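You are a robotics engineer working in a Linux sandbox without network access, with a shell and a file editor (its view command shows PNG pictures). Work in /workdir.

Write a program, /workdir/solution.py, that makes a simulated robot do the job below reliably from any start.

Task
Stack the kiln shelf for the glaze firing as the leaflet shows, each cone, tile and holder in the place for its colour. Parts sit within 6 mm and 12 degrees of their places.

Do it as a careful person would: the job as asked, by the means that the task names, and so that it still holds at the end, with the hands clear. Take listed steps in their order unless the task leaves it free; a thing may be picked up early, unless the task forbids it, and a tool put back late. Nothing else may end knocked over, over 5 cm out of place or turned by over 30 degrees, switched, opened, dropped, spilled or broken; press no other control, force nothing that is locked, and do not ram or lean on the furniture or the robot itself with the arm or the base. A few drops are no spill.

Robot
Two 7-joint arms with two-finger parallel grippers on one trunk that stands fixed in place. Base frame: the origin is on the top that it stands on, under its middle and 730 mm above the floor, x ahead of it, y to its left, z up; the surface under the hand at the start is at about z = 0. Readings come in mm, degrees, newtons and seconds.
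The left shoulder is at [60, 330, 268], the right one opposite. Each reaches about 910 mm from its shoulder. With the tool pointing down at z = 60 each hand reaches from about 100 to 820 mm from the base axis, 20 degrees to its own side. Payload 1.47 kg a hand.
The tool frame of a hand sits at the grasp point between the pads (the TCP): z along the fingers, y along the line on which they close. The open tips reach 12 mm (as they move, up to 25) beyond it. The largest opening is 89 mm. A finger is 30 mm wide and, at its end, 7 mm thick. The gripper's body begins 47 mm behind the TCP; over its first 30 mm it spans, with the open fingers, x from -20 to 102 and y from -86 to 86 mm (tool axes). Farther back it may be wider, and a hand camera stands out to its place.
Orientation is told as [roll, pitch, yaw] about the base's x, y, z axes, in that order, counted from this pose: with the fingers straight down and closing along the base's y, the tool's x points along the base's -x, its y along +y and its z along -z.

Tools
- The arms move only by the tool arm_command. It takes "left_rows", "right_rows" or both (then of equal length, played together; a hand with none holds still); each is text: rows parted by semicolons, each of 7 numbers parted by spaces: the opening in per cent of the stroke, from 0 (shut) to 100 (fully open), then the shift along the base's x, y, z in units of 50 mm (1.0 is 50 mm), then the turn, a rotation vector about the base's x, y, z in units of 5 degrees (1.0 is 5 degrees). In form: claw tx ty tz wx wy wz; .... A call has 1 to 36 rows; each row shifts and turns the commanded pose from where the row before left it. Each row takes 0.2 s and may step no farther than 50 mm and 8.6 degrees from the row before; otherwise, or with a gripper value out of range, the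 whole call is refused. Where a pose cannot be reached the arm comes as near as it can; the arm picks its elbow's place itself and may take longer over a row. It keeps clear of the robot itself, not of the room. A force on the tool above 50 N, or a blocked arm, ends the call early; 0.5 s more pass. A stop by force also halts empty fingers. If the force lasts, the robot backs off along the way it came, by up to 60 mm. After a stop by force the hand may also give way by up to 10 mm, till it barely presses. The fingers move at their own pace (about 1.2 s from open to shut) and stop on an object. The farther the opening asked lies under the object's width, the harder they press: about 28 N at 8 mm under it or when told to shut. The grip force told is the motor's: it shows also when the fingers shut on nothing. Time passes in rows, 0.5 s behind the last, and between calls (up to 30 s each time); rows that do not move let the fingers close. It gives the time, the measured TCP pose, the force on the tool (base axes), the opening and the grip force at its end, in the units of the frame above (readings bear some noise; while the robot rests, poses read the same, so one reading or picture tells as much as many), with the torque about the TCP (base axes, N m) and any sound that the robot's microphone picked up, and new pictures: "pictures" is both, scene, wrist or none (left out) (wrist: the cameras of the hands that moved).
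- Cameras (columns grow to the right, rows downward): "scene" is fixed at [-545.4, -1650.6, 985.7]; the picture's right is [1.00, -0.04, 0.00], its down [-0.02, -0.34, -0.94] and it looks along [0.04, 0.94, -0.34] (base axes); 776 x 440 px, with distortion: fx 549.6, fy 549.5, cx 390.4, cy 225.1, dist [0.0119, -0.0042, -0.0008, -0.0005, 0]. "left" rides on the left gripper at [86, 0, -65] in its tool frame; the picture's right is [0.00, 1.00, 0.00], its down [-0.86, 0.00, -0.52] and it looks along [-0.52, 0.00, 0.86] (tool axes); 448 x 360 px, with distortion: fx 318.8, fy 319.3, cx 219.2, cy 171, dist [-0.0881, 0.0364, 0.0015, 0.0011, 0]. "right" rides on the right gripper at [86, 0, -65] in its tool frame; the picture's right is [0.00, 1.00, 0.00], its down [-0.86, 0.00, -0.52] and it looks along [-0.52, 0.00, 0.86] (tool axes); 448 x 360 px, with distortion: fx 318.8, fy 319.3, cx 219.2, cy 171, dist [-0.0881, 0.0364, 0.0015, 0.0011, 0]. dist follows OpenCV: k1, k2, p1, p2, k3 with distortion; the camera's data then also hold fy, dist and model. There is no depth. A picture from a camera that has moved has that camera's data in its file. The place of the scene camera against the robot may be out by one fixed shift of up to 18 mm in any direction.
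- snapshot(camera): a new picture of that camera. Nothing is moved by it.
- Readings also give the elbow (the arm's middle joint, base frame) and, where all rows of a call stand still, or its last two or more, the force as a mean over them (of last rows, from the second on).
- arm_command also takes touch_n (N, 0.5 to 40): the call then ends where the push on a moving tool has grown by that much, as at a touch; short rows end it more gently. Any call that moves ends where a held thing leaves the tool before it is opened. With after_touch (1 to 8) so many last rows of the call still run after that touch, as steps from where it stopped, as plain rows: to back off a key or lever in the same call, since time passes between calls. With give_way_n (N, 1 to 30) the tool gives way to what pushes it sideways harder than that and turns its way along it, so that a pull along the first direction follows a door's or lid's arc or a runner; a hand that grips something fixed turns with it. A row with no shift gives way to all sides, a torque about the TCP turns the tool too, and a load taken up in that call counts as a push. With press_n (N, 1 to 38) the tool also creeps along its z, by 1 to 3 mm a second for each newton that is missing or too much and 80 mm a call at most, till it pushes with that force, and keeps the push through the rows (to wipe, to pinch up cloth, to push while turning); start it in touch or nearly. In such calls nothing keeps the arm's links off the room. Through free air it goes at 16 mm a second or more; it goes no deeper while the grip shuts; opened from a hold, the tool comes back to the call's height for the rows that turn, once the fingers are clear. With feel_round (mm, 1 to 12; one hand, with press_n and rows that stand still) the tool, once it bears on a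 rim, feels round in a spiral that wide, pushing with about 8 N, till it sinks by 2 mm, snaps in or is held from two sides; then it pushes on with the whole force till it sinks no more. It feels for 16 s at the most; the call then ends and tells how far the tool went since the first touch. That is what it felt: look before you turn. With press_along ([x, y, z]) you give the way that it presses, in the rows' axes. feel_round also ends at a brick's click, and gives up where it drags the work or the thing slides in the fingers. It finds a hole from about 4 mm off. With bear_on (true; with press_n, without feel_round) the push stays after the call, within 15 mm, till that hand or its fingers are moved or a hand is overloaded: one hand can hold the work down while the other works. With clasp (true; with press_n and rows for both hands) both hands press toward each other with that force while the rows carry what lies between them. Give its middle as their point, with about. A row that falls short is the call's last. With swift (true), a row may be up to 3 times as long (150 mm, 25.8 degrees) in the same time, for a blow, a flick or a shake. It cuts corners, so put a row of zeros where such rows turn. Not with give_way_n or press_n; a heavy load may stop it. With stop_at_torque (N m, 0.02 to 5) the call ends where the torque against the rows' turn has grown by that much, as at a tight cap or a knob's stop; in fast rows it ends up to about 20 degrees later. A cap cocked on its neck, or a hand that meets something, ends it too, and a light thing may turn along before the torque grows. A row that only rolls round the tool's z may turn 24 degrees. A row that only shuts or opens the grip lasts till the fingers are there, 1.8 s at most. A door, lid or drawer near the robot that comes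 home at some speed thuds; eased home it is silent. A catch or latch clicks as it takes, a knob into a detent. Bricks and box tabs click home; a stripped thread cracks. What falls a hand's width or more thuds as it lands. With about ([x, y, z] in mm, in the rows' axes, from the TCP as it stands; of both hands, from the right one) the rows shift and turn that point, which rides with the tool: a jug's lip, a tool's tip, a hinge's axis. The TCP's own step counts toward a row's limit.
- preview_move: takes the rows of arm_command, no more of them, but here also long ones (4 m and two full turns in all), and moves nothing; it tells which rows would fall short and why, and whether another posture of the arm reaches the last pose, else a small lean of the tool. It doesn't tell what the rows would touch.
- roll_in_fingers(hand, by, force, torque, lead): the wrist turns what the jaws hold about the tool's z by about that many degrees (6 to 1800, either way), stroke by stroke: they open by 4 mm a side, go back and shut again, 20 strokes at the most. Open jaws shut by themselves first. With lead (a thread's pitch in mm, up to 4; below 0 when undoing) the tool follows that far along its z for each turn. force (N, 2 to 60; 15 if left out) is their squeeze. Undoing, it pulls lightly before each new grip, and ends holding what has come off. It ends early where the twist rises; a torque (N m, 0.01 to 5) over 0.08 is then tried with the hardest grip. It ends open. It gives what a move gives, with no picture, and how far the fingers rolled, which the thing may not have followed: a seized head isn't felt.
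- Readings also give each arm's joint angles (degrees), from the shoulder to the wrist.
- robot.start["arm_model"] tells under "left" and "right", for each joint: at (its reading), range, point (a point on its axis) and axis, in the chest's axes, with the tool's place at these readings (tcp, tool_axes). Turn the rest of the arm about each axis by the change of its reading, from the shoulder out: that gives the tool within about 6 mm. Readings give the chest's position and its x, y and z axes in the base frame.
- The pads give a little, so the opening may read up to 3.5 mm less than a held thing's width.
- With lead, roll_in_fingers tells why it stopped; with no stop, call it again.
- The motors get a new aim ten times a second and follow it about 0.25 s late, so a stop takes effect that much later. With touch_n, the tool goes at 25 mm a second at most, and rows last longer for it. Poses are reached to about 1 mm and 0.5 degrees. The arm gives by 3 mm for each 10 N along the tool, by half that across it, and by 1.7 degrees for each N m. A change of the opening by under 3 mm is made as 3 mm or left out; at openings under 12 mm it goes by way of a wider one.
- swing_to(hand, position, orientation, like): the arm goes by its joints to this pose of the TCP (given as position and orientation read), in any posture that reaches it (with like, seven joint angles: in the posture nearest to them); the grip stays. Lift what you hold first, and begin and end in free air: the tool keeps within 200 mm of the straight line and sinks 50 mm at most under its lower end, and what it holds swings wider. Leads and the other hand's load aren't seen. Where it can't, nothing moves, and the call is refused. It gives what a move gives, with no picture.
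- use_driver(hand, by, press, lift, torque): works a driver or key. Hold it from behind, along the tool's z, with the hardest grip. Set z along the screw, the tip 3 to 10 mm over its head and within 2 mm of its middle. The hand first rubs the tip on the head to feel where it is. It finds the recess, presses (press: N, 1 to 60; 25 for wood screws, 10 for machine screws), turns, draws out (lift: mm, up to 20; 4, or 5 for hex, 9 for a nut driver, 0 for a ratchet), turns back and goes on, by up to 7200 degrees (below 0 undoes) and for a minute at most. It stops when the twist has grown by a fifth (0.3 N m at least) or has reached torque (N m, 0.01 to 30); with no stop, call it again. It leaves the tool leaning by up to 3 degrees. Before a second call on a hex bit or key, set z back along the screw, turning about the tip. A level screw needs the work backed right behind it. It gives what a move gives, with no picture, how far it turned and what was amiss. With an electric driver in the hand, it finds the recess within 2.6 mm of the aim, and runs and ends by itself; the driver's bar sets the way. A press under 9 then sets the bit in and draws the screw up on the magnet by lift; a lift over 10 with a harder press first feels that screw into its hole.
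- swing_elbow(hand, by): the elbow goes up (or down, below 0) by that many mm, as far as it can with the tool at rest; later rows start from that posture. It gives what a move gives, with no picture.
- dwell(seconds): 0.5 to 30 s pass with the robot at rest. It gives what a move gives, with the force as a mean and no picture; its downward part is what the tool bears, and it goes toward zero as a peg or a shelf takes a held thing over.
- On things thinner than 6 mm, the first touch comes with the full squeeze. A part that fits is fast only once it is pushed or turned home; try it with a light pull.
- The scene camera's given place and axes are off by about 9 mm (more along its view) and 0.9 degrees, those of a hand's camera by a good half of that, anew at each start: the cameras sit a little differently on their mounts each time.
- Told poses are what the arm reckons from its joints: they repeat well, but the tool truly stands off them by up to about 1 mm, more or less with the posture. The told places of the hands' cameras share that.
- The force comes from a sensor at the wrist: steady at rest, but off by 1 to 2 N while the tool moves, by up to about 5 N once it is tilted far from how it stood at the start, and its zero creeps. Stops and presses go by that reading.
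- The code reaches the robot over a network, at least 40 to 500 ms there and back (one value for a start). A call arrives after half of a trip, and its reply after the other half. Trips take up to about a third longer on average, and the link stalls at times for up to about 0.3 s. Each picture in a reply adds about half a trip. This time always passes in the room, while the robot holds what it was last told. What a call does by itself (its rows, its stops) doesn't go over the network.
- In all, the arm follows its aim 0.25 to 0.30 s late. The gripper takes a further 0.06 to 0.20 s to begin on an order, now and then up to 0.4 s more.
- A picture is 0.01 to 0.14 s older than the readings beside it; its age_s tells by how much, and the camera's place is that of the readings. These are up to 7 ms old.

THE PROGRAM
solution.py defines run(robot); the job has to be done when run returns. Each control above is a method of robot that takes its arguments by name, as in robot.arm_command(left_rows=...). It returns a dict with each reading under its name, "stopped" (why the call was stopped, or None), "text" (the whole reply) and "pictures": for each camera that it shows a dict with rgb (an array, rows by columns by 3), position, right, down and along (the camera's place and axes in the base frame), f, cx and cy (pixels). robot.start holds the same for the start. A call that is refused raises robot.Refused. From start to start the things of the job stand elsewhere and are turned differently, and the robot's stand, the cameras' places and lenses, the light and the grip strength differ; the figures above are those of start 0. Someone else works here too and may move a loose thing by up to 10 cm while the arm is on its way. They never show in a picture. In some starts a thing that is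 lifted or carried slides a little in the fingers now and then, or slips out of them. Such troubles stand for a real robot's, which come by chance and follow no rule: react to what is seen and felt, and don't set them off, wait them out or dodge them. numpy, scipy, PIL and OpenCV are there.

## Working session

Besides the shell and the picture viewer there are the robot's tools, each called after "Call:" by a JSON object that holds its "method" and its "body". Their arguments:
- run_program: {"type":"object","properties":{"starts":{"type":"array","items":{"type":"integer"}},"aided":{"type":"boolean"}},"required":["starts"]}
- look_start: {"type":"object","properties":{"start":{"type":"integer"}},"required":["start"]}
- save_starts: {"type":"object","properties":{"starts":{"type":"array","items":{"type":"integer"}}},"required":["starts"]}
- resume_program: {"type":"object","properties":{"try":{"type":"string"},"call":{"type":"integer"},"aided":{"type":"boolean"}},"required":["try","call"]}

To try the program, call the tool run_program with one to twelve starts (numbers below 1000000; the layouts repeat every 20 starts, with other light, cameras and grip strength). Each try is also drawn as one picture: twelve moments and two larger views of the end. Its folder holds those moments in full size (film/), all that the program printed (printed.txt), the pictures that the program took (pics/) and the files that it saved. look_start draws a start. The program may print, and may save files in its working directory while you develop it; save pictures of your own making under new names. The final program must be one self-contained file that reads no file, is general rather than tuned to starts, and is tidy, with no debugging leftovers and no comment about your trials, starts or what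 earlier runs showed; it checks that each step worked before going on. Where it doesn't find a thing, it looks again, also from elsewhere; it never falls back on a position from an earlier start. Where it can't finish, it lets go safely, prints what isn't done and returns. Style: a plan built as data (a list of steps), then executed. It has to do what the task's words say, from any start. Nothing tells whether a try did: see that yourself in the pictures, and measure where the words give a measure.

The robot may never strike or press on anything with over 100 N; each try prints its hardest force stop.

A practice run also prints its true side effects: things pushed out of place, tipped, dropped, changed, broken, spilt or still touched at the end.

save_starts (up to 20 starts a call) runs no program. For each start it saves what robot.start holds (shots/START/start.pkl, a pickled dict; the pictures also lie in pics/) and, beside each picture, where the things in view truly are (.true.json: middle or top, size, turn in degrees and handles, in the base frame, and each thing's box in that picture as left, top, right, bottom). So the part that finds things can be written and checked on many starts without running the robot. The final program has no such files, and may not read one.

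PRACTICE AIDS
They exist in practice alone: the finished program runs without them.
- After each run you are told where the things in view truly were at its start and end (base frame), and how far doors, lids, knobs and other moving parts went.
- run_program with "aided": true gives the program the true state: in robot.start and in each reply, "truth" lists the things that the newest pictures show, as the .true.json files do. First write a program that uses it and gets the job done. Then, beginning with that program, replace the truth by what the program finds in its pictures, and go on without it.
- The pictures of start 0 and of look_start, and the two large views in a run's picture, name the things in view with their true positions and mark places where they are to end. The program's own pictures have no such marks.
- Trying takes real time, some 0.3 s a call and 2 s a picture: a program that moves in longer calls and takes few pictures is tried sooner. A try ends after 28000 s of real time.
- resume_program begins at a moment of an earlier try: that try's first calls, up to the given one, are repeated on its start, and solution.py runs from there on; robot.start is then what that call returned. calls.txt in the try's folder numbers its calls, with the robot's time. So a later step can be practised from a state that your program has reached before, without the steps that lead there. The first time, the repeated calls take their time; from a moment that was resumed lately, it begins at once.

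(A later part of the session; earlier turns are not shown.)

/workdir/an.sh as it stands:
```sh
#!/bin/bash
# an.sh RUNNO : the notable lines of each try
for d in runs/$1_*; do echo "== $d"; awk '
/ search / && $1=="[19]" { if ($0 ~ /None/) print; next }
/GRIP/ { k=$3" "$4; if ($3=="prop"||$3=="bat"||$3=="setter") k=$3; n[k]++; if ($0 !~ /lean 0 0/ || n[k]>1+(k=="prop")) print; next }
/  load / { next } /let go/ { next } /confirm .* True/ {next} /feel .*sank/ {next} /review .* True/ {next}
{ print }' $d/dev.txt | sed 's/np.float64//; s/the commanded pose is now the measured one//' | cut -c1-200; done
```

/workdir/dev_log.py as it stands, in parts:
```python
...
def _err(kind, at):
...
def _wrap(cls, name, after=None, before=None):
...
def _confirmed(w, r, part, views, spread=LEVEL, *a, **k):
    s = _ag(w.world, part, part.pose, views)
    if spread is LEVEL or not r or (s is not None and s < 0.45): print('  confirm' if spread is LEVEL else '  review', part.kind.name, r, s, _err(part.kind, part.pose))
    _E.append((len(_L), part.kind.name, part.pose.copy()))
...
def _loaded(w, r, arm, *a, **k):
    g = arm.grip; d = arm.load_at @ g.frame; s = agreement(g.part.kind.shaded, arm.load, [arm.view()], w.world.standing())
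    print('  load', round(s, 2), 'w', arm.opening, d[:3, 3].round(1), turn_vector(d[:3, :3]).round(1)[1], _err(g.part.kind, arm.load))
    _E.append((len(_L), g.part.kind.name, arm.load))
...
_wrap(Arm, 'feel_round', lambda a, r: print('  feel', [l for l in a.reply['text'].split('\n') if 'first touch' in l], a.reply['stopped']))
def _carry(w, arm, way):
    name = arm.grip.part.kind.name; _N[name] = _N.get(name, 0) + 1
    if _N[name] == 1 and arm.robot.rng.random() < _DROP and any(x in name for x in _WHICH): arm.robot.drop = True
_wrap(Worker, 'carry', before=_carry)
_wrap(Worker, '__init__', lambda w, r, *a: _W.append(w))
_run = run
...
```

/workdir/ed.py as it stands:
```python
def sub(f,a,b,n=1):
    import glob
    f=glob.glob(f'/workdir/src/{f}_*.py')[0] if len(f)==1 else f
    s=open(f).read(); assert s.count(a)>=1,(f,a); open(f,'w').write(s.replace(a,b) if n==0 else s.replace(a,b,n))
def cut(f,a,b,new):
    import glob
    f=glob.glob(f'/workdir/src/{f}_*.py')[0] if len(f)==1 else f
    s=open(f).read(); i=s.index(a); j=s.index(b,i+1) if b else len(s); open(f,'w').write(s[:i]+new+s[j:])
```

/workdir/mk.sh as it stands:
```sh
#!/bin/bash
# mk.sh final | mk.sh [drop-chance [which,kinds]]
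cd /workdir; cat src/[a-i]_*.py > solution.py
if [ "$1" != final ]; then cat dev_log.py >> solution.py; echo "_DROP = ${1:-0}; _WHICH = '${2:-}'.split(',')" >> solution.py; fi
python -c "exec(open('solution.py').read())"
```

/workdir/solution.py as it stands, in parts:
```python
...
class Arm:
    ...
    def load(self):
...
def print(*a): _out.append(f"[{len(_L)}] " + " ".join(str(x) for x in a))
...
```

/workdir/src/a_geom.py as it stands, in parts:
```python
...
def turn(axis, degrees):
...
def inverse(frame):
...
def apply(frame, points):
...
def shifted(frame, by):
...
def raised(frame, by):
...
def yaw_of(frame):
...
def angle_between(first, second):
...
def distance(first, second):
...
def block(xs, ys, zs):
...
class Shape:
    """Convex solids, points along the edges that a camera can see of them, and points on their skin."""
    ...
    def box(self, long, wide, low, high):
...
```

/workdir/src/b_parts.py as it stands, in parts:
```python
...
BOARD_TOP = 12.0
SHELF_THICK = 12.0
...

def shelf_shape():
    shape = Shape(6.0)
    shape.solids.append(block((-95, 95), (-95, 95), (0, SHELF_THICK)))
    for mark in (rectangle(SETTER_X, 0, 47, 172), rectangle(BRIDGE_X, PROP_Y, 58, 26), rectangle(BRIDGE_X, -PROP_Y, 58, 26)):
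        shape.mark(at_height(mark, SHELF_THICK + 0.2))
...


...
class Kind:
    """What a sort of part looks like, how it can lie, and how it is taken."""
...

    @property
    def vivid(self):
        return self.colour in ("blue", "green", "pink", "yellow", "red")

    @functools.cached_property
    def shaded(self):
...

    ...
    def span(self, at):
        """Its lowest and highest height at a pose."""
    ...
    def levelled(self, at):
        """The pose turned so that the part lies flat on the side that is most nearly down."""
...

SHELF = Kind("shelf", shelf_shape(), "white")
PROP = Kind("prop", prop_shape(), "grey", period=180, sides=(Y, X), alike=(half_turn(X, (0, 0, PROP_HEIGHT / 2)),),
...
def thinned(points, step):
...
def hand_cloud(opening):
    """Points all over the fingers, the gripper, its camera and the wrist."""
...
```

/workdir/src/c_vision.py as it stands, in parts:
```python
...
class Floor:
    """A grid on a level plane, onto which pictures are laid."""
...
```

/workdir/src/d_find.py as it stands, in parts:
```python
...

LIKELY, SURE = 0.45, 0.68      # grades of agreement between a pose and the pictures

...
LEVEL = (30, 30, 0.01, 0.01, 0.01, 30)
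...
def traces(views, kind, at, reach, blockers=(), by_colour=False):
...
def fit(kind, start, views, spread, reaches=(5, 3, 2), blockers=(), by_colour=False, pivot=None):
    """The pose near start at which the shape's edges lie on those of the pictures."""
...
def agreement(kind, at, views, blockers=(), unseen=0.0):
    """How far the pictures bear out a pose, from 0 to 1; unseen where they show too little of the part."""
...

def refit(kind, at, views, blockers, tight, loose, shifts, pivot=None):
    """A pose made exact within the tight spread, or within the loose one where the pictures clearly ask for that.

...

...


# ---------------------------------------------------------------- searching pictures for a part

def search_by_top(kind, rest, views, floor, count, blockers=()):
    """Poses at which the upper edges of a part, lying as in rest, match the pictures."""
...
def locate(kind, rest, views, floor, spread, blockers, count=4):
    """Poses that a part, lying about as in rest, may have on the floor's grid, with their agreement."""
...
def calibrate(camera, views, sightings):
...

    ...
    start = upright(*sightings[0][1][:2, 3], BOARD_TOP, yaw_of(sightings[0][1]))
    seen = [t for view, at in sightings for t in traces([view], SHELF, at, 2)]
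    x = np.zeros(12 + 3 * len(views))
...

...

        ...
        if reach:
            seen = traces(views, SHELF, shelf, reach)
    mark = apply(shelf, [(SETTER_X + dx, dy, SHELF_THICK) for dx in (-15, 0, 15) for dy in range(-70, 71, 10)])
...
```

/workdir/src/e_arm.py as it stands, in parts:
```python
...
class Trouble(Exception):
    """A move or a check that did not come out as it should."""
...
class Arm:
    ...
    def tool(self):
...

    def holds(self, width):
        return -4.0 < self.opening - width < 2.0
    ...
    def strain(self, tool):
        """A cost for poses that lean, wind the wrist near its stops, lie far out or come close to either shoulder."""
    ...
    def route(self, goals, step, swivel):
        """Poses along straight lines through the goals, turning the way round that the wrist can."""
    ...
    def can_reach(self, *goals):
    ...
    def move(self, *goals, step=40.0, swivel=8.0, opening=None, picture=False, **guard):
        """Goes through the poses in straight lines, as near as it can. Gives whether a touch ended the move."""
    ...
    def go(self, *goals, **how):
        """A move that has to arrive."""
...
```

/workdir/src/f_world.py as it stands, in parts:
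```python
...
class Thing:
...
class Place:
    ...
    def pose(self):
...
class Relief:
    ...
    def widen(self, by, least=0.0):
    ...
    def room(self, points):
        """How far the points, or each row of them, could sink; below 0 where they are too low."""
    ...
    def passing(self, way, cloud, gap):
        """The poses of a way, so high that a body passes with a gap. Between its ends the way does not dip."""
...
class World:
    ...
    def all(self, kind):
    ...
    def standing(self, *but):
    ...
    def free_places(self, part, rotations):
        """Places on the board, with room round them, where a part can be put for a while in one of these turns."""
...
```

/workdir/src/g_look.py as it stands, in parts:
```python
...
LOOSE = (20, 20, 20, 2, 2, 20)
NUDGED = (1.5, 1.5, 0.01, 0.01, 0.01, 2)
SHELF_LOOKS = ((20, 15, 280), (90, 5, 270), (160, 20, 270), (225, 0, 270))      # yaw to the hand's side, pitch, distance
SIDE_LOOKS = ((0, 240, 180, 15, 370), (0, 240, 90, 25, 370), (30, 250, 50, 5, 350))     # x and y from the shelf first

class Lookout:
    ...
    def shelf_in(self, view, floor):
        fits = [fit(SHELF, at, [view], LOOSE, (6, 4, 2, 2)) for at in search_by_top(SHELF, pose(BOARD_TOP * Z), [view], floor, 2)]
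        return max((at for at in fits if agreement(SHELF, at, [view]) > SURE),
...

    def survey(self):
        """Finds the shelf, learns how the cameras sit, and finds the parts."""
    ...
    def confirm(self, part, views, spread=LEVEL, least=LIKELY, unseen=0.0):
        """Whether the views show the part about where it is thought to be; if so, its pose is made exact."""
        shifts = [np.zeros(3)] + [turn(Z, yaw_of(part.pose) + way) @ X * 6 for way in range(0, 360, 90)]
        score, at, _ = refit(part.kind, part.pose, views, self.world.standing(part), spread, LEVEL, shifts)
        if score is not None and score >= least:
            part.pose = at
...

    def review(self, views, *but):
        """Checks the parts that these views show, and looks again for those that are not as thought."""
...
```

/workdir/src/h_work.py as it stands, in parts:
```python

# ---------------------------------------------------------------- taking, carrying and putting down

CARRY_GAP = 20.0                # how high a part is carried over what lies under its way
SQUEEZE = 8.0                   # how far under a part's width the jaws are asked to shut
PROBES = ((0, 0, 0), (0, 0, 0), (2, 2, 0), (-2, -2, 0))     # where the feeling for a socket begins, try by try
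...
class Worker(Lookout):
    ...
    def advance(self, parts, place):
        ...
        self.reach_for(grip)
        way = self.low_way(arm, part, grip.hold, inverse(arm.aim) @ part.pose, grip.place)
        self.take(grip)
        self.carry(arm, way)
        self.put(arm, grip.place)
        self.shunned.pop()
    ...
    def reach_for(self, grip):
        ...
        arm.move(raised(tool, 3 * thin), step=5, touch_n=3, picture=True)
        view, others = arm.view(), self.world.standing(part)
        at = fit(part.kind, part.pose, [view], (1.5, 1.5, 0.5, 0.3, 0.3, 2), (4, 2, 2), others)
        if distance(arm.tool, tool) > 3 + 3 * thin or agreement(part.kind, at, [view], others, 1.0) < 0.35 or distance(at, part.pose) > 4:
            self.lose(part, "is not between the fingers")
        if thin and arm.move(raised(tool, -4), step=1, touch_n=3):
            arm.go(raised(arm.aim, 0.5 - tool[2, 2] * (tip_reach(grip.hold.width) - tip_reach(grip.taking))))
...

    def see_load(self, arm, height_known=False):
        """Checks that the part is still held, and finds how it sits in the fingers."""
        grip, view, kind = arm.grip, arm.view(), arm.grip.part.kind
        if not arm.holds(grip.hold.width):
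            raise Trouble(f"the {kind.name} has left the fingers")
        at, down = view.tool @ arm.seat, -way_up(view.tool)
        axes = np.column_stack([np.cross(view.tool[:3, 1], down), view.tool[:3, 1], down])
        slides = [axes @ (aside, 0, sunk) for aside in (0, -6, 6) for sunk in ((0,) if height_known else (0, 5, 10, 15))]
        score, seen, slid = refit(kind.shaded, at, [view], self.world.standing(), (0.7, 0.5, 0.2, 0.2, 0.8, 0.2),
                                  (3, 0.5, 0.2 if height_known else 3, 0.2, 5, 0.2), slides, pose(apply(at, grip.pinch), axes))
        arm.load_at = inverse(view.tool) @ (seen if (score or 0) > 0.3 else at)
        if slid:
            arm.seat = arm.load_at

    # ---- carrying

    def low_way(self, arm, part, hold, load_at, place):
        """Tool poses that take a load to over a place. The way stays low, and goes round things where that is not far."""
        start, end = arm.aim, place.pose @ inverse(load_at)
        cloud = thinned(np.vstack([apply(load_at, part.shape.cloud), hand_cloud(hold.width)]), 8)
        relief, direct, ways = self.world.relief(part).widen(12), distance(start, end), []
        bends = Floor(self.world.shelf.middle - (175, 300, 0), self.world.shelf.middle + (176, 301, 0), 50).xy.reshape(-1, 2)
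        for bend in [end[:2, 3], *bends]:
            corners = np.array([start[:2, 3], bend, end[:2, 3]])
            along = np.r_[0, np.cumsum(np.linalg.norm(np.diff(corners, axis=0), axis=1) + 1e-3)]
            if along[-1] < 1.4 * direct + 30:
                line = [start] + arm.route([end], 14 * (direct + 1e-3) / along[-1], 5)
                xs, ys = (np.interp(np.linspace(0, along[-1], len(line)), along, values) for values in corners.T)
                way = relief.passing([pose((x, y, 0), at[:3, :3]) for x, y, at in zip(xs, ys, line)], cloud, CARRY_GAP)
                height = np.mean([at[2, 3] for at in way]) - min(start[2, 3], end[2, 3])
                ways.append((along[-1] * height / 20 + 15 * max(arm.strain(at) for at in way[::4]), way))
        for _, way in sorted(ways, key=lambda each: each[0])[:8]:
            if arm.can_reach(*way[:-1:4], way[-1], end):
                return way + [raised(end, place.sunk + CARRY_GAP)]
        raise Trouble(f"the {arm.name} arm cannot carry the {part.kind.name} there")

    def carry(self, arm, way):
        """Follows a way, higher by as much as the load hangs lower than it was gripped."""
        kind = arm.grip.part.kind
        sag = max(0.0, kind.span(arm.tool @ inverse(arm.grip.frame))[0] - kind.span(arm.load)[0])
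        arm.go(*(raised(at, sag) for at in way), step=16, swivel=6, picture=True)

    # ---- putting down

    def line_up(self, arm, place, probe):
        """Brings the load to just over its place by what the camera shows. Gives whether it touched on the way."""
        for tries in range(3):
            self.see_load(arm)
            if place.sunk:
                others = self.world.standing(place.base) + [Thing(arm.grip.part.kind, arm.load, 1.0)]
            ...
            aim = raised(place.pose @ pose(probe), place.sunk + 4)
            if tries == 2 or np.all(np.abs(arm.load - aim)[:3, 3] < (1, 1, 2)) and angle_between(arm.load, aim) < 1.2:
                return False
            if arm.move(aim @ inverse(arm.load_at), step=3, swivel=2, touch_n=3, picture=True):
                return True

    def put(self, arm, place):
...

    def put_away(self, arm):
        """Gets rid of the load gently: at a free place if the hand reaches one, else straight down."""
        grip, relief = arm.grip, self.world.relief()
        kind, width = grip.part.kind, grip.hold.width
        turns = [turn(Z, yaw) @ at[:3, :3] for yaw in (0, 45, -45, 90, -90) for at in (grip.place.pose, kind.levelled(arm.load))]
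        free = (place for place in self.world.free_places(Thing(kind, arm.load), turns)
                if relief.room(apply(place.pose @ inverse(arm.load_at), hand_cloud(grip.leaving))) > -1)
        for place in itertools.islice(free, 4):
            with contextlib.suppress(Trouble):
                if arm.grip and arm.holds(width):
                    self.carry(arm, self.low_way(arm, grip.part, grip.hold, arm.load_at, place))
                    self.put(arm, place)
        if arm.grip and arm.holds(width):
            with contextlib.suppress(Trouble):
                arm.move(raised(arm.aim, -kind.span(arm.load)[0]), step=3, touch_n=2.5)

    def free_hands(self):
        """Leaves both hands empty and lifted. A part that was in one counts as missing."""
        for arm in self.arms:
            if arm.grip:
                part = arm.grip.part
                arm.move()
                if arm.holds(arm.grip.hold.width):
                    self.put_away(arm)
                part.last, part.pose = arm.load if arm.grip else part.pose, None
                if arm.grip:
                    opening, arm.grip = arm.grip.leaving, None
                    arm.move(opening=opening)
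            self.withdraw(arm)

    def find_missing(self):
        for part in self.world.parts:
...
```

```bash
cd /workdir && ./an.sh 019; sed -n 12,50p runs/019_start5/dev.txt
```

```text
== runs/019_start15
[18] search blue holder ((0.86), [354.0, -297.0, 32.0], 132, 0) 
[18] search green holder ((0.88), [290.0, -407.0, 29.0], 6, 20) 
[18] search setter ((0.87), [144.0, 84.0, 21.0], -12, 0) 
[18] search bat ((0.74), [413.0, 140.0, 27.0], 0, 0) 
[18] search prop ((0.85), [305.0, 234.0, 39.0], -108, 0) 
[18] search prop ((0.71), [332.0, 84.0, 40.0], -18, 0) 
[18] search blue tile ((0.78), [268.0, -314.0, 42.0], 0, 0) 
[18] search green tile ((0.78), [268.0, -244.0, 42.0], 0, 0) 
[18] search pink cone ((0.79), [188.0, -279.0, 45.0], -1, 0) 
[18] search yellow cone ((0.78), [188.0, -339.0, 45.0], 1, 0) 
[18] search white cone ((0.77), [188.0, -219.0, 45.0], 0, 0) 
[88] GRIP green holder right w 60 yaw -84 -90 lean 20 0 to [363. -74.  89.] open 80.0 80.0 cost 2.4 cpu 14
[129] GRIP yellow cone right w 15 yaw -179 180 lean -15 -15 to [ 369. -348.   12.] open 29.0 35.0 cost 10.7 cpu 19
[146] GRIP yellow cone right w 15 yaw -91 -90 lean 0 0 to [249. -36.  33.] open 35.0 35.0 cost 1.8 cpu 20
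[157]   feel ['the right tool went since the first touch: [-0.7, -0.3, 0.0]'] None
[165] GRIP pink cone right w 15 yaw -90 -90 lean -30 -30 to [249.  -4.  33.] open 35.0 35.0 cost 13.4 cpu 21
[183] GRIP white cone right w 15 yaw -91 -90 lean -15 -15 to [249. -65.  33.] open 35.0 35.0 cost 8.8 cpu 23
[243] The shelf is stacked.
[243] cpu 28 calls 243 troubles 0
== runs/019_start5
[51]   confirm prop False 0.17 err [  1.5 -17.8   9.5] 3.0 tilt 0/27
[61] search prop ((0.49), [361.0, 67.0, 41.0], -2, 14) err [-1.  -6.5 -1.4] 0.6 tilt 14/27
[63] GRIP prop left w 56 yaw 88 90 lean 1 15 to [362.  55.  24.] open 76.0 76.0 cost 2.0 cpu 19
[67] Trouble: the prop is not between the fingers
[77] search prop ((0.34), [361.0, 61.0, 39.0], -1, 0) err [ -1.  -11.7  -2.5] 1.7 tilt 0/27
[80] GRIP prop right w 56 yaw -91 -90 lean 0 0 to [362.  55.  24.] open 76.0 76.0 cost 0.8 cpu 26
[81]   confirm prop False 0.24 err [ -1.  -11.7  -2.5] 1.7 tilt 0/27
[81] Trouble: the prop is not where it was
[90] search prop None 
[111] search prop None 
[111] Trouble: the prop is not to be seen
[120] search prop None 
[142] search prop None 
[142] Trouble: the prop is not to be seen
[151] search prop ((0.46), [361.0, 64.0, 41.0], -3, 10) err [-1.  -8.9 -0.8] 0.4 tilt 10/27
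[153] GRIP prop left w 56 yaw -93 90 lean 10 0 to [362.  55.  24.] open 76.0 76.0 cost 2.1 cpu 73
[154]   confirm prop False 0.31 err [-1.  -8.9 -0.8] 0.4 tilt 10/27
[154] Trouble: the prop is not where it was
[163] search prop ((0.49), [362.0, 64.0, 41.0], -3, 10) err [-0.3 -9.1 -0.6] 0.3 tilt 10/27
[166] GRIP prop left w 24 yaw 177 -180 lean 10 0 to [362.  55.  24.] open 44.0 44.0 cost 3.7 cpu 80
[167]   confirm prop False 0.32 err [-0.3 -9.1 -0.6] 0.3 tilt 10/27
[167] Trouble: the prop is not where it was
[176] search prop None 
[197] search prop None 
[197] Trouble: the prop is not to be seen
[206] search prop None 
[228] search prop None 
[228] Trouble: the prop is not to be seen
[229] Not done: stand the left prop on its mark
[229] Not done: set the blue holder between the props
[229] Not done: lay the bat on the props
[229] Not done: set the green holder on the bat
[229] Not done: put the setter on its mark
[229] Not done: stand the yellow cone in its socket
[229] Not done: stand the pink cone in its socket
[229] Not done: stand the white cone in its socket
[229] Not done: stand the blue tile in its slot
[229] Not done: stand the green tile in its slot
[229] cpu 121 calls 229 troubles 8
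== runs/019_start6
[89] GRIP green holder right w 60 yaw 172 -90 lean -19 0 to [413.  26.  89.] open 80.0 80.0 cost 2.8 cpu 26
[145] Trouble: the pink cone is not between the fingers
[155] search pink cone ((0.77), [239.0, -179.0, 45.0], 2, 0) err [ 0.9  1.  -0. ] 1.8 tilt 0/0
[157] GRIP pink cone left w 15 yaw 92 90 lean 0 0 to [297.  93.  33.] open 35.0 35.0 cost 3.7 cpu 31
[230] The shelf is stacked.
[230] cpu 37 calls 230 troubles 1
== runs/019_start8
[88] GRIP green holder right w 60 yaw 81 -90 lean 19 0 to [363. -24.  89.] open 80.0 80.0 cost 3.2 cpu 17
[134] GRIP yellow cone right w 15 yaw 180 180 lean -15 -15 to [ 373. -299.   12.] open 35.0 35.0 cost 10.1 cpu 21
[150] GRIP yellow cone right w 15 yaw -92 -90 lean 0 0 to [248.  12.  33.] open 35.0 35.0 cost 1.8 cpu 22
[167] GRIP pink cone left w 15 yaw 89 90 lean 30 30 to [247.  43.  33.] open 35.0 35.0 cost 9.3 cpu 24
[243] The shelf is stacked.
[243] cpu 30 calls 243 troubles 0
[22] GRIP prop right w 56 yaw -76 -90 lean 0 0 to [ 362. -105.   24.] open 76.0 76.0 cost 1.3 cpu 10
[23]   confirm prop True 0.74 err [-0.6 -0.3 -0.5] 0.1 tilt 0/0
[29]   load 0.75 w 56.1 [ 0.4 -1.   1. ] -0.2 err [-0.2  0.   0.6] 0.4 tilt 0/0
[30]   load 0.73 w 56.1 [ 0.1 -0.8  0.9] 0.1 err [-0.6 -0.2  0.1] 0.4 tilt 0/0
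[31]   load 0.76 w 56.1 [ 0.2 -0.6  0.9] 0.0 err [-0.8 -1.  -0.4] 0.4 tilt 0/0
[32]   load 0.66 w 56.1 [ 0.2 -1.   0.8] 0.8 err [-0.9 -0.6 -0.5] 0.4 tilt 1/0
[32]   let go [0. 0. 0.]
[36]   confirm prop True 0.77 err [-0.6 -0.5 -0.5] 0.3 tilt 0/0
[38] GRIP prop left w 56 yaw 75 90 lean 0 0 to [362.  55.  24.] open 76.0 76.0 cost 0.4 cpu 11
[39]   confirm prop True 0.73 err [-0.9  0.1 -0.5] 0.5 tilt 0/0
[45]   load 0.83 w 56.1 [0.4 0.4 0.5] 0.1 err [-0.5 -0.1  0. ] -0.3 tilt 0/0
[46]   load 0.17 w 56.1 [0.6 0.  0.4] -0.0 err [ -0.4 -16.2  17.8] -0.3 tilt 1/16
[47]   load 0.12 w 56.1 [ 0.6  0.1 19. ] -0.0 err [ -0.6 -16.9  -0.5] -0.3 tilt 0/17
[47]   let go [0. 0. 0.]
[51]   confirm prop False 0.17 err [  1.5 -17.8   9.5] 3.0 tilt 0/27
[61] search prop (np.float64(0.49), [361.0, 67.0, 41.0], -2, 14) err [-1.  -6.5 -1.4] 0.6 tilt 14/27
[63] GRIP prop left w 56 yaw 88 90 lean 1 15 to [362.  55.  24.] open 76.0 76.0 cost 2.0 cpu 19
[64]   confirm prop True 0.51 err [-1.2 -6.7 -1.4] 0.3 tilt 14/27
[67] Trouble: the prop is not between the fingers
[77] search prop (np.float64(0.34), [361.0, 61.0, 39.0], -1, 0) err [ -1.  -11.7  -2.5] 1.7 tilt 0/27
[80] GRIP prop right w 56 yaw -91 -90 lean 0 0 to [362.  55.  24.] open 76.0 76.0 cost 0.8 cpu 26
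[81]   confirm prop False 0.24 err [ -1.  -11.7  -2.5] 1.7 tilt 0/27
[81] Trouble: the prop is not where it was
[90] search prop None 
[111] search prop None 
[111] Trouble: the prop is not to be seen
[120] search prop None 
[142] search prop None 
[142] Trouble: the prop is not to be seen
[151] search prop (np.float64(0.46), [361.0, 64.0, 41.0], -3, 10) err [-1.  -8.9 -0.8] 0.4 tilt 10/27
[153] GRIP prop left w 56 yaw -93 90 lean 10 0 to [362.  55.  24.] open 76.0 76.0 cost 2.1 cpu 73
[154]   confirm prop False 0.31 err [-1.  -8.9 -0.8] 0.4 tilt 10/27
[154] Trouble: the prop is not where it was
[163] search prop (np.float64(0.49), [362.0, 64.0, 41.0], -3, 10) err [-0.3 -9.1 -0.6] 0.3 tilt 10/27
[166] GRIP prop left w 24 yaw 177 -180 lean 10 0 to [362.  55.  24.] open 44.0 44.0 cost 3.7 cpu 80
[167]   confirm prop False 0.32 err [-0.3 -9.1 -0.6] 0.3 tilt 10/27
[167] Trouble: the prop is not where it was
[176] search prop None 
[197] search prop None 
```

```bash
cd /workdir && python lt.py 019_start5 44 49 prop | cut -c1-260; python rl.py 019_start5 4 0.9 45 46 47 50 51 56 58 61
```

```text
44 left 147.6 1 claw 53.99 [305.2, 283.6, 56.6] [0.0, 0.0, 75.7] F [-0.8, 0.0, 3.5] T [0.03, -0.06, 0.01] w 56.1 27.1  []
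45 left 149.7 5 claw 53.99 [305.0, 283.2, 76.2] [0.2, 0.1, 75.7] F [0.1, -0.2, -1.3] T [0.02, 0.01, 0.01] w 56.1 27.3  [([305.0, 283.0, 59.0], 76.0, 0), ([363.0, -105.0, 52.0], -90.0, 0)]
46 left 155.3 22 claw 53.99 [362.7, 56.2, 87.9] [0.2, -0.6, 89.7] F [-1.5, 3.8, 0.6] T [0.24, 0.16, -0.07] w 56.1 27.3  [([363.0, 72.0, 53.0], 90.0, 16), ([363.0, -108.0, 52.0], -90.0, 0)]
47 left 157.2 7 claw 53.99 [363.3, 55.6, 87.2] [-0.2, -0.2, 89.7] F [1.0, 1.5, -0.8] T [0.12, -0.01, -0.05] w 56.1 27.8 stopped in row 3 (left hand): the force on the tool changed by as much [([364.0, 72.0, 52.0], 90.0, 17), ([363.0, -108.0, 52.0], -90.0, 0)]
48 left 159.1 1 claw 85.48 [362.8, 54.7, 87.0] [-0.2, -0.2, 90.1] F [0.2, 0.0, -0.2] T [-0.01, 0.03, 0.01] w 76.3 0.1  []
49 left 160.6 3 claw 85.48 [362.5, 55.1, 116.3] [-0.3, -0.1, 90.1] F [0.2, 0.0, -0.1] T [0.0, 0.03, 0.01] w 76.3 0.1  []
```

View /workdir/pics/a.png

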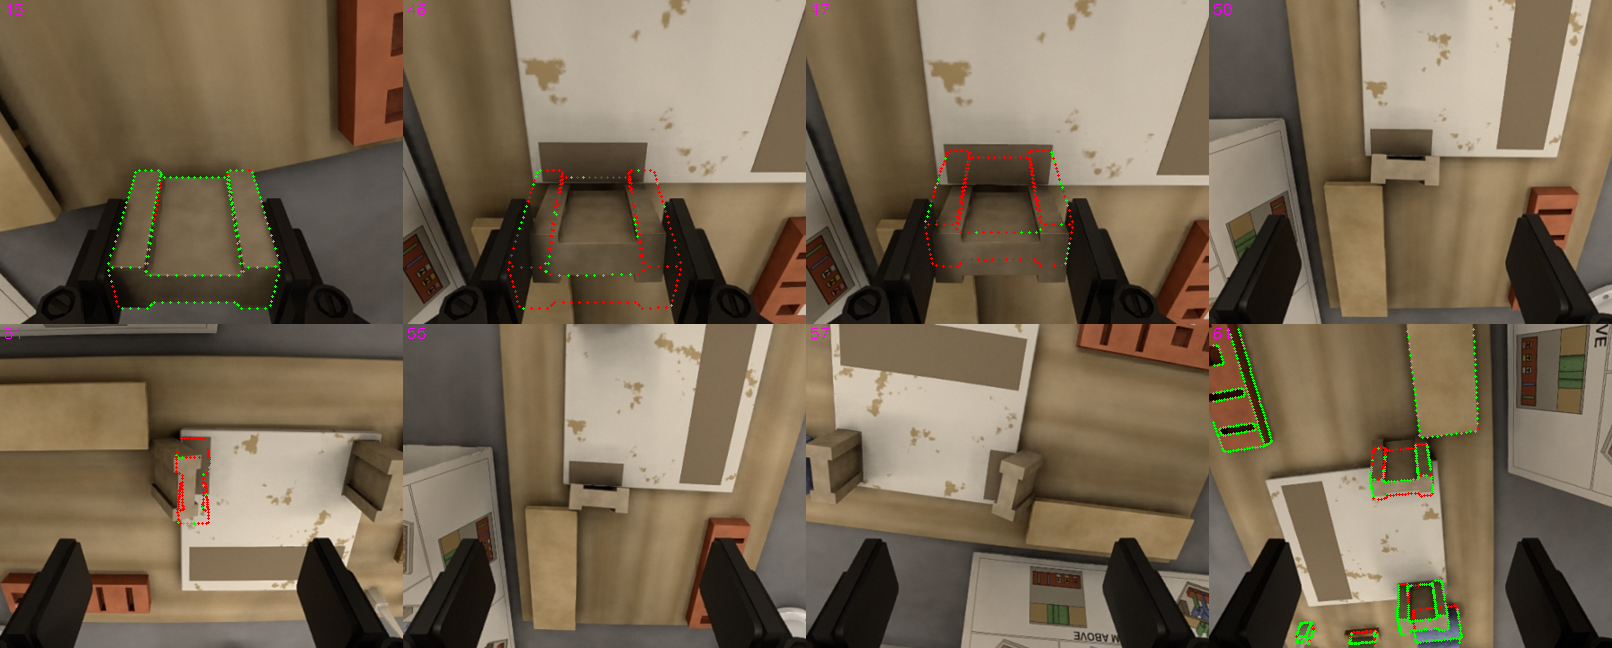

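```bash
cd /workdir && python - <<'E'
import pickle
st,L=pickle.load(open('runs/019_start5/log.pkl','rb'))
rows=L[45][1]['left_rows']
open('solution.py','w').write(f'''
rows={rows!r}.split(';')
def run(robot):
    for k in range(0,len(rows),2):
        r=robot.arm_command(left_rows=';'.join(rows[k:k+2]),pictures='wrist')
        print(r['time_s'],r['left_position'],r['left_contact_force'],r['left_gripper_width'],r['left_grasp_force'],(r['stopped'] or '')[:80],[(t['centre'],t['tilt']) for t in r['truth'] if 'prop' in t['name']][0])
''')
E
```

```text
(no output)
```

Call:
{"method": "resume_program", "body": {"try": "019_start5", "call": 45, "aided": true}}

```text
start 5: the program ran to its end; ended at 168 s after 11 calls; force stops 0; side effects: load prop0 is still touched; picture: runs/020_start5/film.png
truly, at the start (base frame, mm): kiln prop middle [306.0, 283.0, 40.0], turned 75.0 degrees; kiln prop middle [331.0, 124.0, 40.0], turned -76.0 degrees; narrow kiln bat middle [413.0, 190.0, 27.0], turned -90.0 degrees; test setter middle [203.0, 193.0, 21.0], turned -90.0 degrees; pink witness cone middle [188.0, -230.0, 45.0], turned -90.0 degrees; yellow witness cone middle [188.0, -290.0, 45.0], turned -90.0 degrees; white witness cone middle [188.0, -170.0, 45.0], turned -90.0 degrees; pale blue glaze tile middle [268.0, -265.0, 42.0], turned -90.0 degrees; unfired blue phone holder middle [378.0, -186.0, 32.0], turned -90.0 degrees; pale green glaze tile middle [268.0, -195.0, 42.0], turned -90.0 degrees; unfired green phone holder middle [414.0, -299.0, 32.0], turned -105.0 degrees; glaze load leaflet middle [578.0, 245.0, 133.0], turned -90.0 degrees; marked kiln shelf middle [303.0, -25.0, 18.0], turned -90.0 degrees; kiln load ware board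 middle [303.0, -25.0, 11.0], turned -90.0 degrees
truly, at the end (base frame, mm): kiln prop middle [363.0, 55.0, 51.0], turned 90.0 degrees; kiln prop middle [361.0, -136.0, 52.0], turned -97.0 degrees; narrow kiln bat middle [413.0, 190.0, 27.0], turned -90.0 degrees; test setter middle [203.0, 193.0, 21.0], turned -90.0 degrees; pink witness cone middle [188.0, -230.0, 45.0], turned -90.0 degrees; yellow witness cone middle [188.0, -290.0, 45.0], turned -90.0 degrees; white witness cone middle [188.0, -170.0, 45.0], turned -90.0 degrees; pale blue glaze tile middle [268.0, -265.0, 42.0], turned -90.0 degrees; unfired blue phone holder middle [376.0, -192.0, 32.0], turned -94.0 degrees; pale green glaze tile middle [268.0, -195.0, 42.0], turned -90.0 degrees; unfired green phone holder middle [414.0, -299.0, 32.0], turned -105.0 degrees; kiln load ware board middle [303.0, -25.0, 11.0], turned -90.0 degrees; marked kiln shelf middle [314.0, -49.0, 18.0], turned -98.0 degrees; glaze load leaflet middle [578.0, 245.0, 133.0], turned -90.0 degrees; stout former middle [378.0, -699.0, 21.0], turned -90.0 degrees; former rest middle [378.0, -720.0, 6.0], turned -90.0 degrees
151.3 [306.6, 269.5, 76.1] [0.1, -0.1, -1.3] 56.1 27.7  ([307.0, 269.0, 59.0], 0)
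153.5 [310.3, 241.3, 77.1] [1.4, -1.1, 2.3] 56.1 21.8  ([309.0, 239.0, 40.0], 1)
155.1 [312.2, 214.5, 77.2] [0.0, 2.3, 3.8] 56.1 27.4  ([312.0, 213.0, 40.0], 1)
156.7 [315.1, 187.4, 77.2] [1.0, 1.2, 2.6] 56.1 27.3  ([315.0, 185.0, 40.0], 1)
158.4 [318.4, 159.4, 77.2] [-0.8, 1.1, 3.6] 56.1 27.0  ([318.0, 157.0, 40.0], 1)
160.0 [321.8, 131.9, 77.0] [0.1, 2.2, 3.3] 56.1 27.8  ([321.0, 130.0, 40.0], 1)
161.5 [323.2, 110.5, 81.9] [-0.1, -0.1, -1.2] 56.1 27.2  ([323.0, 108.0, 45.0], 1)
163.1 [326.2, 89.8, 88.1] [0.1, 0.0, -1.2] 56.1 27.6  ([326.0, 88.0, 51.0], 1)
164.7 [337.4, 70.4, 88.0] [-1.3, 3.3, -1.0] 56.1 27.7  ([337.0, 69.0, 51.0], 2)
166.3 [362.8, 56.2, 87.8] [-0.5, 3.7, -0.3] 56.1 27.8  ([363.0, 55.0, 51.0], 3)
167.9 [362.8, 56.2, 87.8] [-0.4, 3.5, -0.7] 56.1 27.3  ([363.0, 55.0, 51.0], 3)
```

```bash
cd /workdir && grep -n "^\[14[0-9]\]" runs/019_start6/dev.txt; python lt.py 019_start6 141 146 pink | cut -c1-260;  grep -n "^\[15[0-9]\]\|^\[16[0-5]" runs/019_start15/dev.txt; python lt.py 019_start15 154 161 yellow | cut -c1-260; python lv.py 019_start6 2 1.3 142 145
```

```text
70:[141] GRIP pink cone right w 15 yaw -92 -90 lean 0 0 to [296.  92.  33.] open 35.0 35.0 cost 1.9 cpu 29
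71:[142]   confirm pink cone True 0.9 err [0.5 0.6 0. ] -1.4 tilt 0/0
72:[145] Trouble: the pink cone is not between the fingers
141 preview_move every row is in reach
142 right 382.0 13 claw 100.0 [237.8, -169.9, 132.6] [-0.1, 0.0, -91.7] F [-0.2, -0.6, 0.1] T [0.08, -0.01, 0.0] w 88.3 0.0  [([238.0, -180.0, 45.0], -90.0, 0)]
143 right 383.8 1 claw 39.37 [238.0, -169.9, 132.7] [-0.1, 0.0, -91.6] F [0.1, -0.4, -0.1] T [0.05, 0.04, 0.0] w 35.2 0.1  []
144 right 384.7 1 claw 39.37 [239.1, -179.5, 126.3] [-0.1, 0.1, -91.1] F [-0.1, -0.4, 0.0] T [0.05, 0.01, 0.0] w 35.2 0.0  []
145 right 388.9 17 claw 39.37 [238.9, -179.3, 47.8] [-0.1, 0.0, -91.2] F [0.2, -0.6, 0.0] T [0.07, 0.05, 0.0] w 35.2 0.0  [([238.0, -180.0, 45.0], -90.0, 0)]
146 right 390.7 5 claw 39.37 [238.6, -179.5, 97.0] [0.0, 0.1, -91.1] F [0.2, -0.8, -0.2] T [0.1, 0.06, 0.0] w 35.2 0.1  []
72:[153]   load 0.82 w 14.9 [-0.4 -0.  -0.4] -0.0 err [ 0.8 -0.7  0.3] -0.0 tilt 0/0
73:[154]   load 0.82 w 14.9 [-0.3  0.1 -0.4] -0.2 err [-0.1  0.3  0. ] -0.3 tilt 0/0
74:[155]   load 0.8 w 14.9 [-0.1 -0.  -0.4] -0.1 err [ 0.2  0.  -0.2] -0.3 tilt 0/0
75:[157]   feel ['the right tool went since the first touch: [-0.7, -0.3, 0.0]'] None
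76:[157]   let go [ 0.1  0.3 -0.3]
77:[161]   confirm yellow cone True 0.79 err [0.2 1.  0.1] -1.5 tilt 0/0
78:[165] GRIP pink cone right w 15 yaw -90 -90 lean -30 -30 to [249.  -4.  33.] open 35.0 35.0 cost 13.4 cpu 21
154 right 364.4 33 claw 7.874 [248.8, -35.4, 98.2] [-0.2, 0.2, -90.3] F [0.0, -0.3, -0.2] T [0.03, -0.01, -0.01] w 14.9 21.2  [([249.0, -36.0, 95.0], -90.0, 0)]
155 right 366.6 7 claw 7.874 [248.3, -35.9, 82.0] [-0.2, 0.2, -90.3] F [0.1, -0.2, 0.0] T [0.01, 0.01, -0.01] w 14.9 20.6  [([248.0, -36.0, 79.0], -90.0, 0)]
156 right 368.7 21 claw 7.874 [248.7, -35.8, 77.1] [-0.2, 0.2, -90.3] F [0.1, -0.2, -0.4] T [0.01, 0.0, -0.01] w 14.9 20.8 stopped in row 7 (right hand): the force on the tool changed by as muc [([248.0, -36.0, 74.0], -90.0, 0)]
157 right 386.5 1 claw 7.874 [248.4, -35.8, 69.0] [-0.1, 0.8, -89.0] F [1.9, 0.2, 4.1] T [-0.02, -0.1, -0.03] w 14.9 21.1  [([248.0, -36.0, 66.0], -89.0, 0)]
158 right 388.2 1 claw 39.37 [248.3, -36.0, 69.0] [0.0, 0.7, -88.9] F [0.0, -0.1, -0.2] T [0.0, -0.01, -0.01] w 35.3 0.0  []
159 right 390.1 6 claw 39.37 [246.8, -36.2, 130.9] [-0.1, 0.3, -89.9] F [0.2, 0.0, -0.1] T [-0.02, 0.02, -0.01] w 35.3 0.1  []
160 right 391.9 6 claw 100.0 [248.8, -17.5, 210.2] [0.1, 8.0, -90.0] F [-0.1, 0.2, -0.1] T [-0.04, -0.02, -0.01] w 88.8 0.1  [([248.0, -36.0, 66.0], -89.0, 0)]
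161 right 395.6 15 claw 100.0 [266.7, -35.2, 209.8] [-0.3, 8.2, -179.8] F [-0.2, 0.2, -0.5] T [-0.03, -0.05, -0.01] w 88.8 0.0  [([248.0, -36.0, 66.0], -89.0, 0)]
```

View /workdir/pics/a.png

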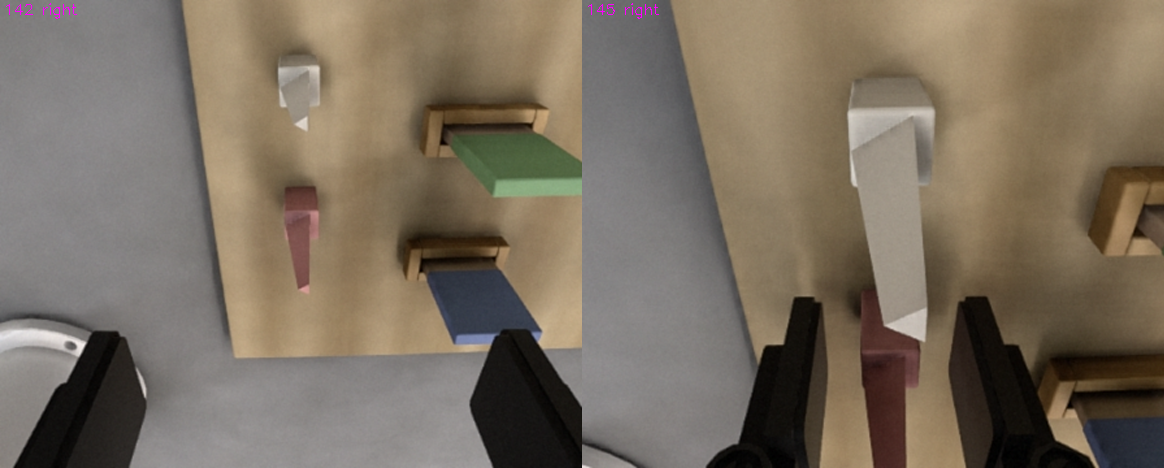

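```bash
cd /workdir && python - <<'E'
from ed import *
cut('d','def refit(','# ------------------------------------------------------------'+'---- searching','''def refit(kind, at, views, blockers, tight, loose, others, pivot=None):
    """A pose made exact within the tight spread; or one of the others, where the pictures clearly ask for that.

    Gives the agreement (None where too little shows), the pose, and whether it is one of the others.
    """
    def fitted(start, spread):
        moved = fit(kind, start, views, spread, (6, 4, 2, 2), blockers, pivot=pivot)
        return agreement(kind, moved, views, blockers, None), moved

    score, near = fitted(at, tight)
    if score is not None and score < FAIR:
        far_score, far = max((fitted(other, loose) for other in others),
                             key=lambda result: (result[0] or 0) - distance(result[1], at) / 200 - angle_between(result[1], at) / 200)
        if (far_score or 0) > max(score + 0.15, FAIR):
            return far_score, far, True
    return score, near, False


''')
sub('d','LIKELY, SURE = 0.45, 0.68      # grades','DOUBTFUL, LIKELY, FAIR, SURE = 0.3, 0.45, 0.56, 0.68      # grades')
sub('g','''        shifts = [np.zeros(3)] + [turn(Z, yaw_of(part.pose) + way) @ X * 6 for way in range(0, 360, 90)]
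        score, at, _ = refit(part.kind, part.pose, views, self.world.standing(part), spread, LEVEL, shifts)
''','''        others = [shifted(part.pose, turn(Z, yaw_of(part.pose)) @ (x, y, 0)) for x in (0, -6, 6) for y in (0, -6, 6)]
        score, at, _ = refit(part.kind, part.pose, views, self.world.standing(part), spread, LEVEL, others)
''')
cut('g','    def review(',None,'''    def follow_shelf(self, views):
        """The shelf lies loose. If it has been pushed, what stands on it is taken to have gone along."""
        shelf, before = self.world.shelf, self.world.shelf.pose
        if not self.confirm(shelf, views, FIXED, DOUBTFUL, unseen=1.0):
            floor = Floor(shelf.middle - 240, shelf.middle + 240, 2.5)
            results = locate(SHELF, pose(BOARD_TOP * Z), self.views_of(shelf.middle, 340, 4), floor, LEVEL, self.world.standing())
            shelf.pose = max([(LIKELY, before)] + [result for result in results if angle_between(result[1], before) < 45],
                             key=lambda result: result[0])[1]
        for part in self.world.standing():
            if np.abs(apply(inverse(before), part.middle)[:2]).max() < 95:
                part.pose = shelf.pose @ inverse(before) @ part.pose

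    def review(self, views, *but):
        """Checks the things that these views show, and looks again for those that are not as thought."""
        self.follow_shelf(views)
        for part in self.world.standing(*but):
            if not self.confirm(part, views, NUDGED, DOUBTFUL, unseen=1.0):
                self.find(part)
''')
sub('g','NUDGED = (1.5, 1.5, 0.01, 0.01, 0.01, 2)\n','NUDGED = (1.5, 1.5, 0.01, 0.01, 0.01, 2)\nFIXED = (0.001,) * 6\n')
# shelf: marks only for calibration, with outline for following
sub('b','''def shelf_shape():
    shape = Shape(6.0)
    shape.solids.append(block((-95, 95), (-95, 95), (0, SHELF_THICK)))
''','''def shelf_shape(with_edges):
    shape = Shape(6.0)
    if with_edges:
        shape.box(190, 190, 0, SHELF_THICK)
    else:
        shape.solids.append(block((-95, 95), (-95, 95), (0, SHELF_THICK)))
''')
sub('b','SHELF = Kind("shelf", shelf_shape(), "white")','SHELF = Kind("shelf", shelf_shape(True), "white", slack=1.6)\nSHELF_MARKS = Kind("shelf", shelf_shape(False), "white")')
sub('d','traces([view], SHELF, at, 2)','traces([view], SHELF_MARKS, at, 2)')
sub('d','traces(views, SHELF, shelf, reach)','traces(views, SHELF_MARKS, shelf, reach)')
cut('g','        fits = [fit(SHELF, at','    def survey','''        fits = [fit(SHELF_MARKS, at, [view], LOOSE, (6, 4, 2, 2))
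                for at in search_by_top(SHELF_MARKS, pose(BOARD_TOP * Z), [view], floor, 2)]
        return max((at for at in fits if agreement(SHELF_MARKS, at, [view]) > SURE),
                   key=lambda at: agreement(SHELF_MARKS, at, [view]), default=None)

''')
sub('h','''        way = self.low_way(arm, part, grip.hold, inverse(arm.aim) @ part.pose, grip.place)
        self.take(grip)
        self.carry(arm, way)
''','''        self.take(grip)
        self.carry(arm, grip.place)
''')
cut('h','        view, others = arm.view(), self.world.standing(part)\n        at = fit(','        if thin and','''        views, others, kind = [arm.view()], self.world.standing(part), part.kind.shaded
        at = fit(kind, part.pose, views, (1.5, 1.5, 0.5, 0.3, 0.3, 2), (4, 2, 2), others)
        if distance(arm.tool, tool) > 3 + 3 * thin or agreement(kind, at, views, others, 1.0) < DOUBTFUL or distance(at, part.pose) > 4:
            self.lose(part, "is not between the fingers")
''')
cut('h','    def see_load(','    # ---- putting down','''    def see_load(self, arm, height_known=False):
        """Checks that the part is still held, and finds how it sits in the fingers. Gives whether it has slid."""
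        grip, view, kind = arm.grip, arm.view(), arm.grip.part.kind
        if not arm.holds(grip.hold.width):
            raise Trouble(f"the {kind.name} has left the fingers")
        at, across, down = view.tool @ arm.seat, view.tool[:3, 1], -way_up(view.tool)
        pads = pose(apply(view.tool @ inverse(grip.frame), grip.pinch), np.column_stack([np.cross(across, down), across, down]))
        slides = (pads @ pose(rotation=turn(Y, swung)) @ pose((aside, 0, sunk)) @ inverse(pads) @ at
                  for swung in (0, -12, 12, -24, 24) for aside in (0, -6, 6) for sunk in ((0,) if height_known else range(0, 31, 5)))
        score, seen, slid = refit(kind.shaded, at, [view], self.world.standing(), (0.7, 0.5, 0.2, 0.2, 0.8, 0.2),
                                  (3, 0.5, 0.2 if height_known else 3, 0.2, 5, 0.2), slides, pads)
        if score is not None and score < DOUBTFUL:
            raise Trouble(f"the {kind.name} does not sit in the fingers as it did")
        arm.load_at = inverse(view.tool) @ (at if score is None else seen)
        if slid:
            arm.seat = arm.load_at
        if angle_between(arm.load_at, inverse(grip.frame)) > 12:
            raise Trouble(f"the {kind.name} has swung round in the fingers")
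        return slid

    # ---- carrying

    def low_way(self, arm, place, gap):
        """Tool poses that take the load to over a place. The way stays low, and goes round things where that is not far."""
        start, end, part = arm.aim, place.pose @ inverse(arm.load_at), arm.grip.part
        cloud = thinned(np.vstack([apply(arm.load_at, part.shape.cloud), hand_cloud(arm.grip.hold.width)]), 8)
        relief, direct, ways = self.world.relief().widen(12), distance(start, end), []
        bends = Floor(self.world.shelf.middle - (175, 300, 0), self.world.shelf.middle + (176, 301, 0), 50).xy.reshape(-1, 2)
        for bend in [end[:2, 3], *bends]:
            corners = np.array([start[:2, 3], bend, end[:2, 3]])
            along = np.r_[0, np.cumsum(np.linalg.norm(np.diff(corners, axis=0), axis=1) + 1e-3)]
            if along[-1] < 1.4 * direct + 30:
                line = [start] + arm.route([end], 14 * (direct + 1e-3) / along[-1], 5)
                xs, ys = (np.interp(np.linspace(0, along[-1], len(line)), along, values) for values in corners.T)
                way = relief.passing([pose((x, y, 0), at[:3, :3]) for x, y, at in zip(xs, ys, line)], cloud, gap)
                height = np.mean([at[2, 3] for at in way]) - min(start[2, 3], end[2, 3])
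                ways.append((along[-1] * height / 20 + 15 * max(arm.strain(at) for at in way[::4]), way))
        for _, way in sorted(ways, key=lambda each: each[0])[:8]:
            if arm.can_reach(*way[:-1:4], way[-1], end):
                return way + [raised(end, place.sunk + gap)]
        raise Trouble(f"the {arm.name} arm cannot carry the {part.kind.name} there")

    def carry_along(self, arm, way):
        """Follows a way leg by leg, with a look at the load after each. Gives whether it neither touched nor slid."""
        for leg in np.array_split(way, np.ceil(len(way) / LEG)):
            touched = arm.move(*leg, step=16, swivel=6, touch_n=3, picture=True)
            if touched:
                arm.go(raised(arm.aim, 8), step=4, picture=True)
            if self.see_load(arm) or touched:
                return False
        return True

    def carry(self, arm, place):
        for tries in range(5):
            if self.carry_along(arm, self.low_way(arm, place, CARRY_GAP + 5 * tries)):
                return
        raise Trouble(f"the {arm.grip.part.kind.name} keeps catching on something")

''')
sub('h','SQUEEZE = 8.0 ','LEG = 8                         # poses of a way between two looks at the load\nSQUEEZE = 8.0 ')
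sub('h','''            if tries == 2 or np.all(np.abs(arm.load - aim)[:3, 3] < (1, 1, 2)) and angle_between(arm.load, aim) < 1.2:
                return False
            if arm.move(aim @ inverse(arm.load_at), step=3, swivel=2, touch_n=3, picture=True):
                return True
''','''            if distance(arm.load, aim) < 1 + tries and angle_between(arm.load, aim) < 1.2 + tries / 2:
                return False
            if arm.move(aim @ inverse(arm.load_at), step=3, swivel=2, touch_n=3, picture=True):
                return True
        raise Trouble(f"the {arm.name} arm cannot line the {arm.grip.part.kind.name} up")
''')
sub('h','''        for tries in range(3):
            self.see_load(arm)
            if place.sunk:''','''        for tries in range(5):
            self.see_load(arm)
            if place.sunk:''')
cut('h','    def put_away(','    def find_missing','''    def put_away(self, arm):
        """Takes the load, well clear of things, to over a free place, if the hand reaches one."""
        grip, relief, kind = arm.grip, self.world.relief(), arm.grip.part.kind
        turns = [turn(Z, yaw) @ at[:3, :3] for yaw in (0, 45, -45, 90, -90) for at in (kind.levelled(arm.load), grip.place.pose)]
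        free = (place for place in self.world.free_places(Thing(kind, arm.load), turns)
                if relief.room(apply(place.pose @ inverse(arm.load_at), hand_cloud(grip.leaving))) > -1)
        for place in itertools.islice(free, 4):
            with contextlib.suppress(Trouble):
                if arm.pinches:
                    return arm.go(*self.low_way(arm, place, 2 * CARRY_GAP), step=16, swivel=6, touch_n=4)

    def free_hands(self):
        """Leaves both hands empty and lifted. What was in one is set down gently, and counts as missing."""
        for arm in self.arms:
            if arm.grip:
                arm.move()
                if arm.holds(arm.grip.hold.width):
                    self.put_away(arm)
                last = arm.load
                with contextlib.suppress(Trouble):
                    if arm.pinches:
                        arm.move(raised(arm.aim, -arm.grip.part.kind.span(last)[0]), step=2, touch_n=2.5)
                grip, arm.grip = arm.grip, None
                grip.part.last = arm.load
                arm.move(opening=grip.leaving)
            self.withdraw(arm)

''')
sub('h','''                last = arm.load
''','')
sub('h','span(last)[0]','span(arm.load)[0]')
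sub('e','''    def holds(self, width):''','''    @property
    def pinches(self):
        return self.opening > self.asked_opening + 1.5

    def holds(self, width):''')
sub('dev_log.py','def _carry(w, arm, way):','def _carry(w, arm, place):')
sub('dev_log.py',"print('  load', round(s, 2),","print('  SLID' if r else '  load', round(s, 2),")
sub('dev_log.py',"if spread is LEVEL or not r or (s is not None and s < 0.45)","if part.kind is SHELF: print('  load shelf', r, s, _err(part.kind, part.pose))\n    elif spread is LEVEL or not r or (s is not None and s < 0.45)")
sub('dev_log.py',"_wrap(Worker, 'carry', before=_carry)","_wrap(Worker, 'carry', before=_carry)\n_wrap(Worker, 'carry_along', lambda w, r, *a: r or print('  carry interrupted'))")
sub('an.sh','$1=="[19]"','($1=="[19]"||$1=="[18]"||$1=="[20]"||$1=="[17]")')
E
./mk.sh; sed -n '/def line_up/,/def put(/p' src/h_work.py
```

```text
    def line_up(self, arm, place, probe):
        """Brings the load to just over its place by what the camera shows. Gives whether it touched on the way."""
        for tries in range(5):
            self.see_load(arm)
            if place.sunk:
                others = self.world.standing(place.base) + [Thing(arm.grip.part.kind, arm.load, 1.0)]
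                place.base.pose = fit(place.base.kind, place.base.pose, [arm.view()], (2, 2, 0.1, 0.01, 0.01, 1), (5, 3, 2, 2), others)
            if self.world.relief().room(apply(place.pose @ inverse(arm.load_at), hand_cloud(arm.grip.hold.width))) < -4:
                raise Trouble(f"the {arm.grip.part.kind.name} has slid too far in the fingers")
            aim = raised(place.pose @ pose(probe), place.sunk + 4)
            if distance(arm.load, aim) < 1 + tries and angle_between(arm.load, aim) < 1.2 + tries / 2:
                return False
            if arm.move(aim @ inverse(arm.load_at), step=3, swivel=2, touch_n=3, picture=True):
                return True
        raise Trouble(f"the {arm.name} arm cannot line the {arm.grip.part.kind.name} up")

    def put(self, arm, place):
```

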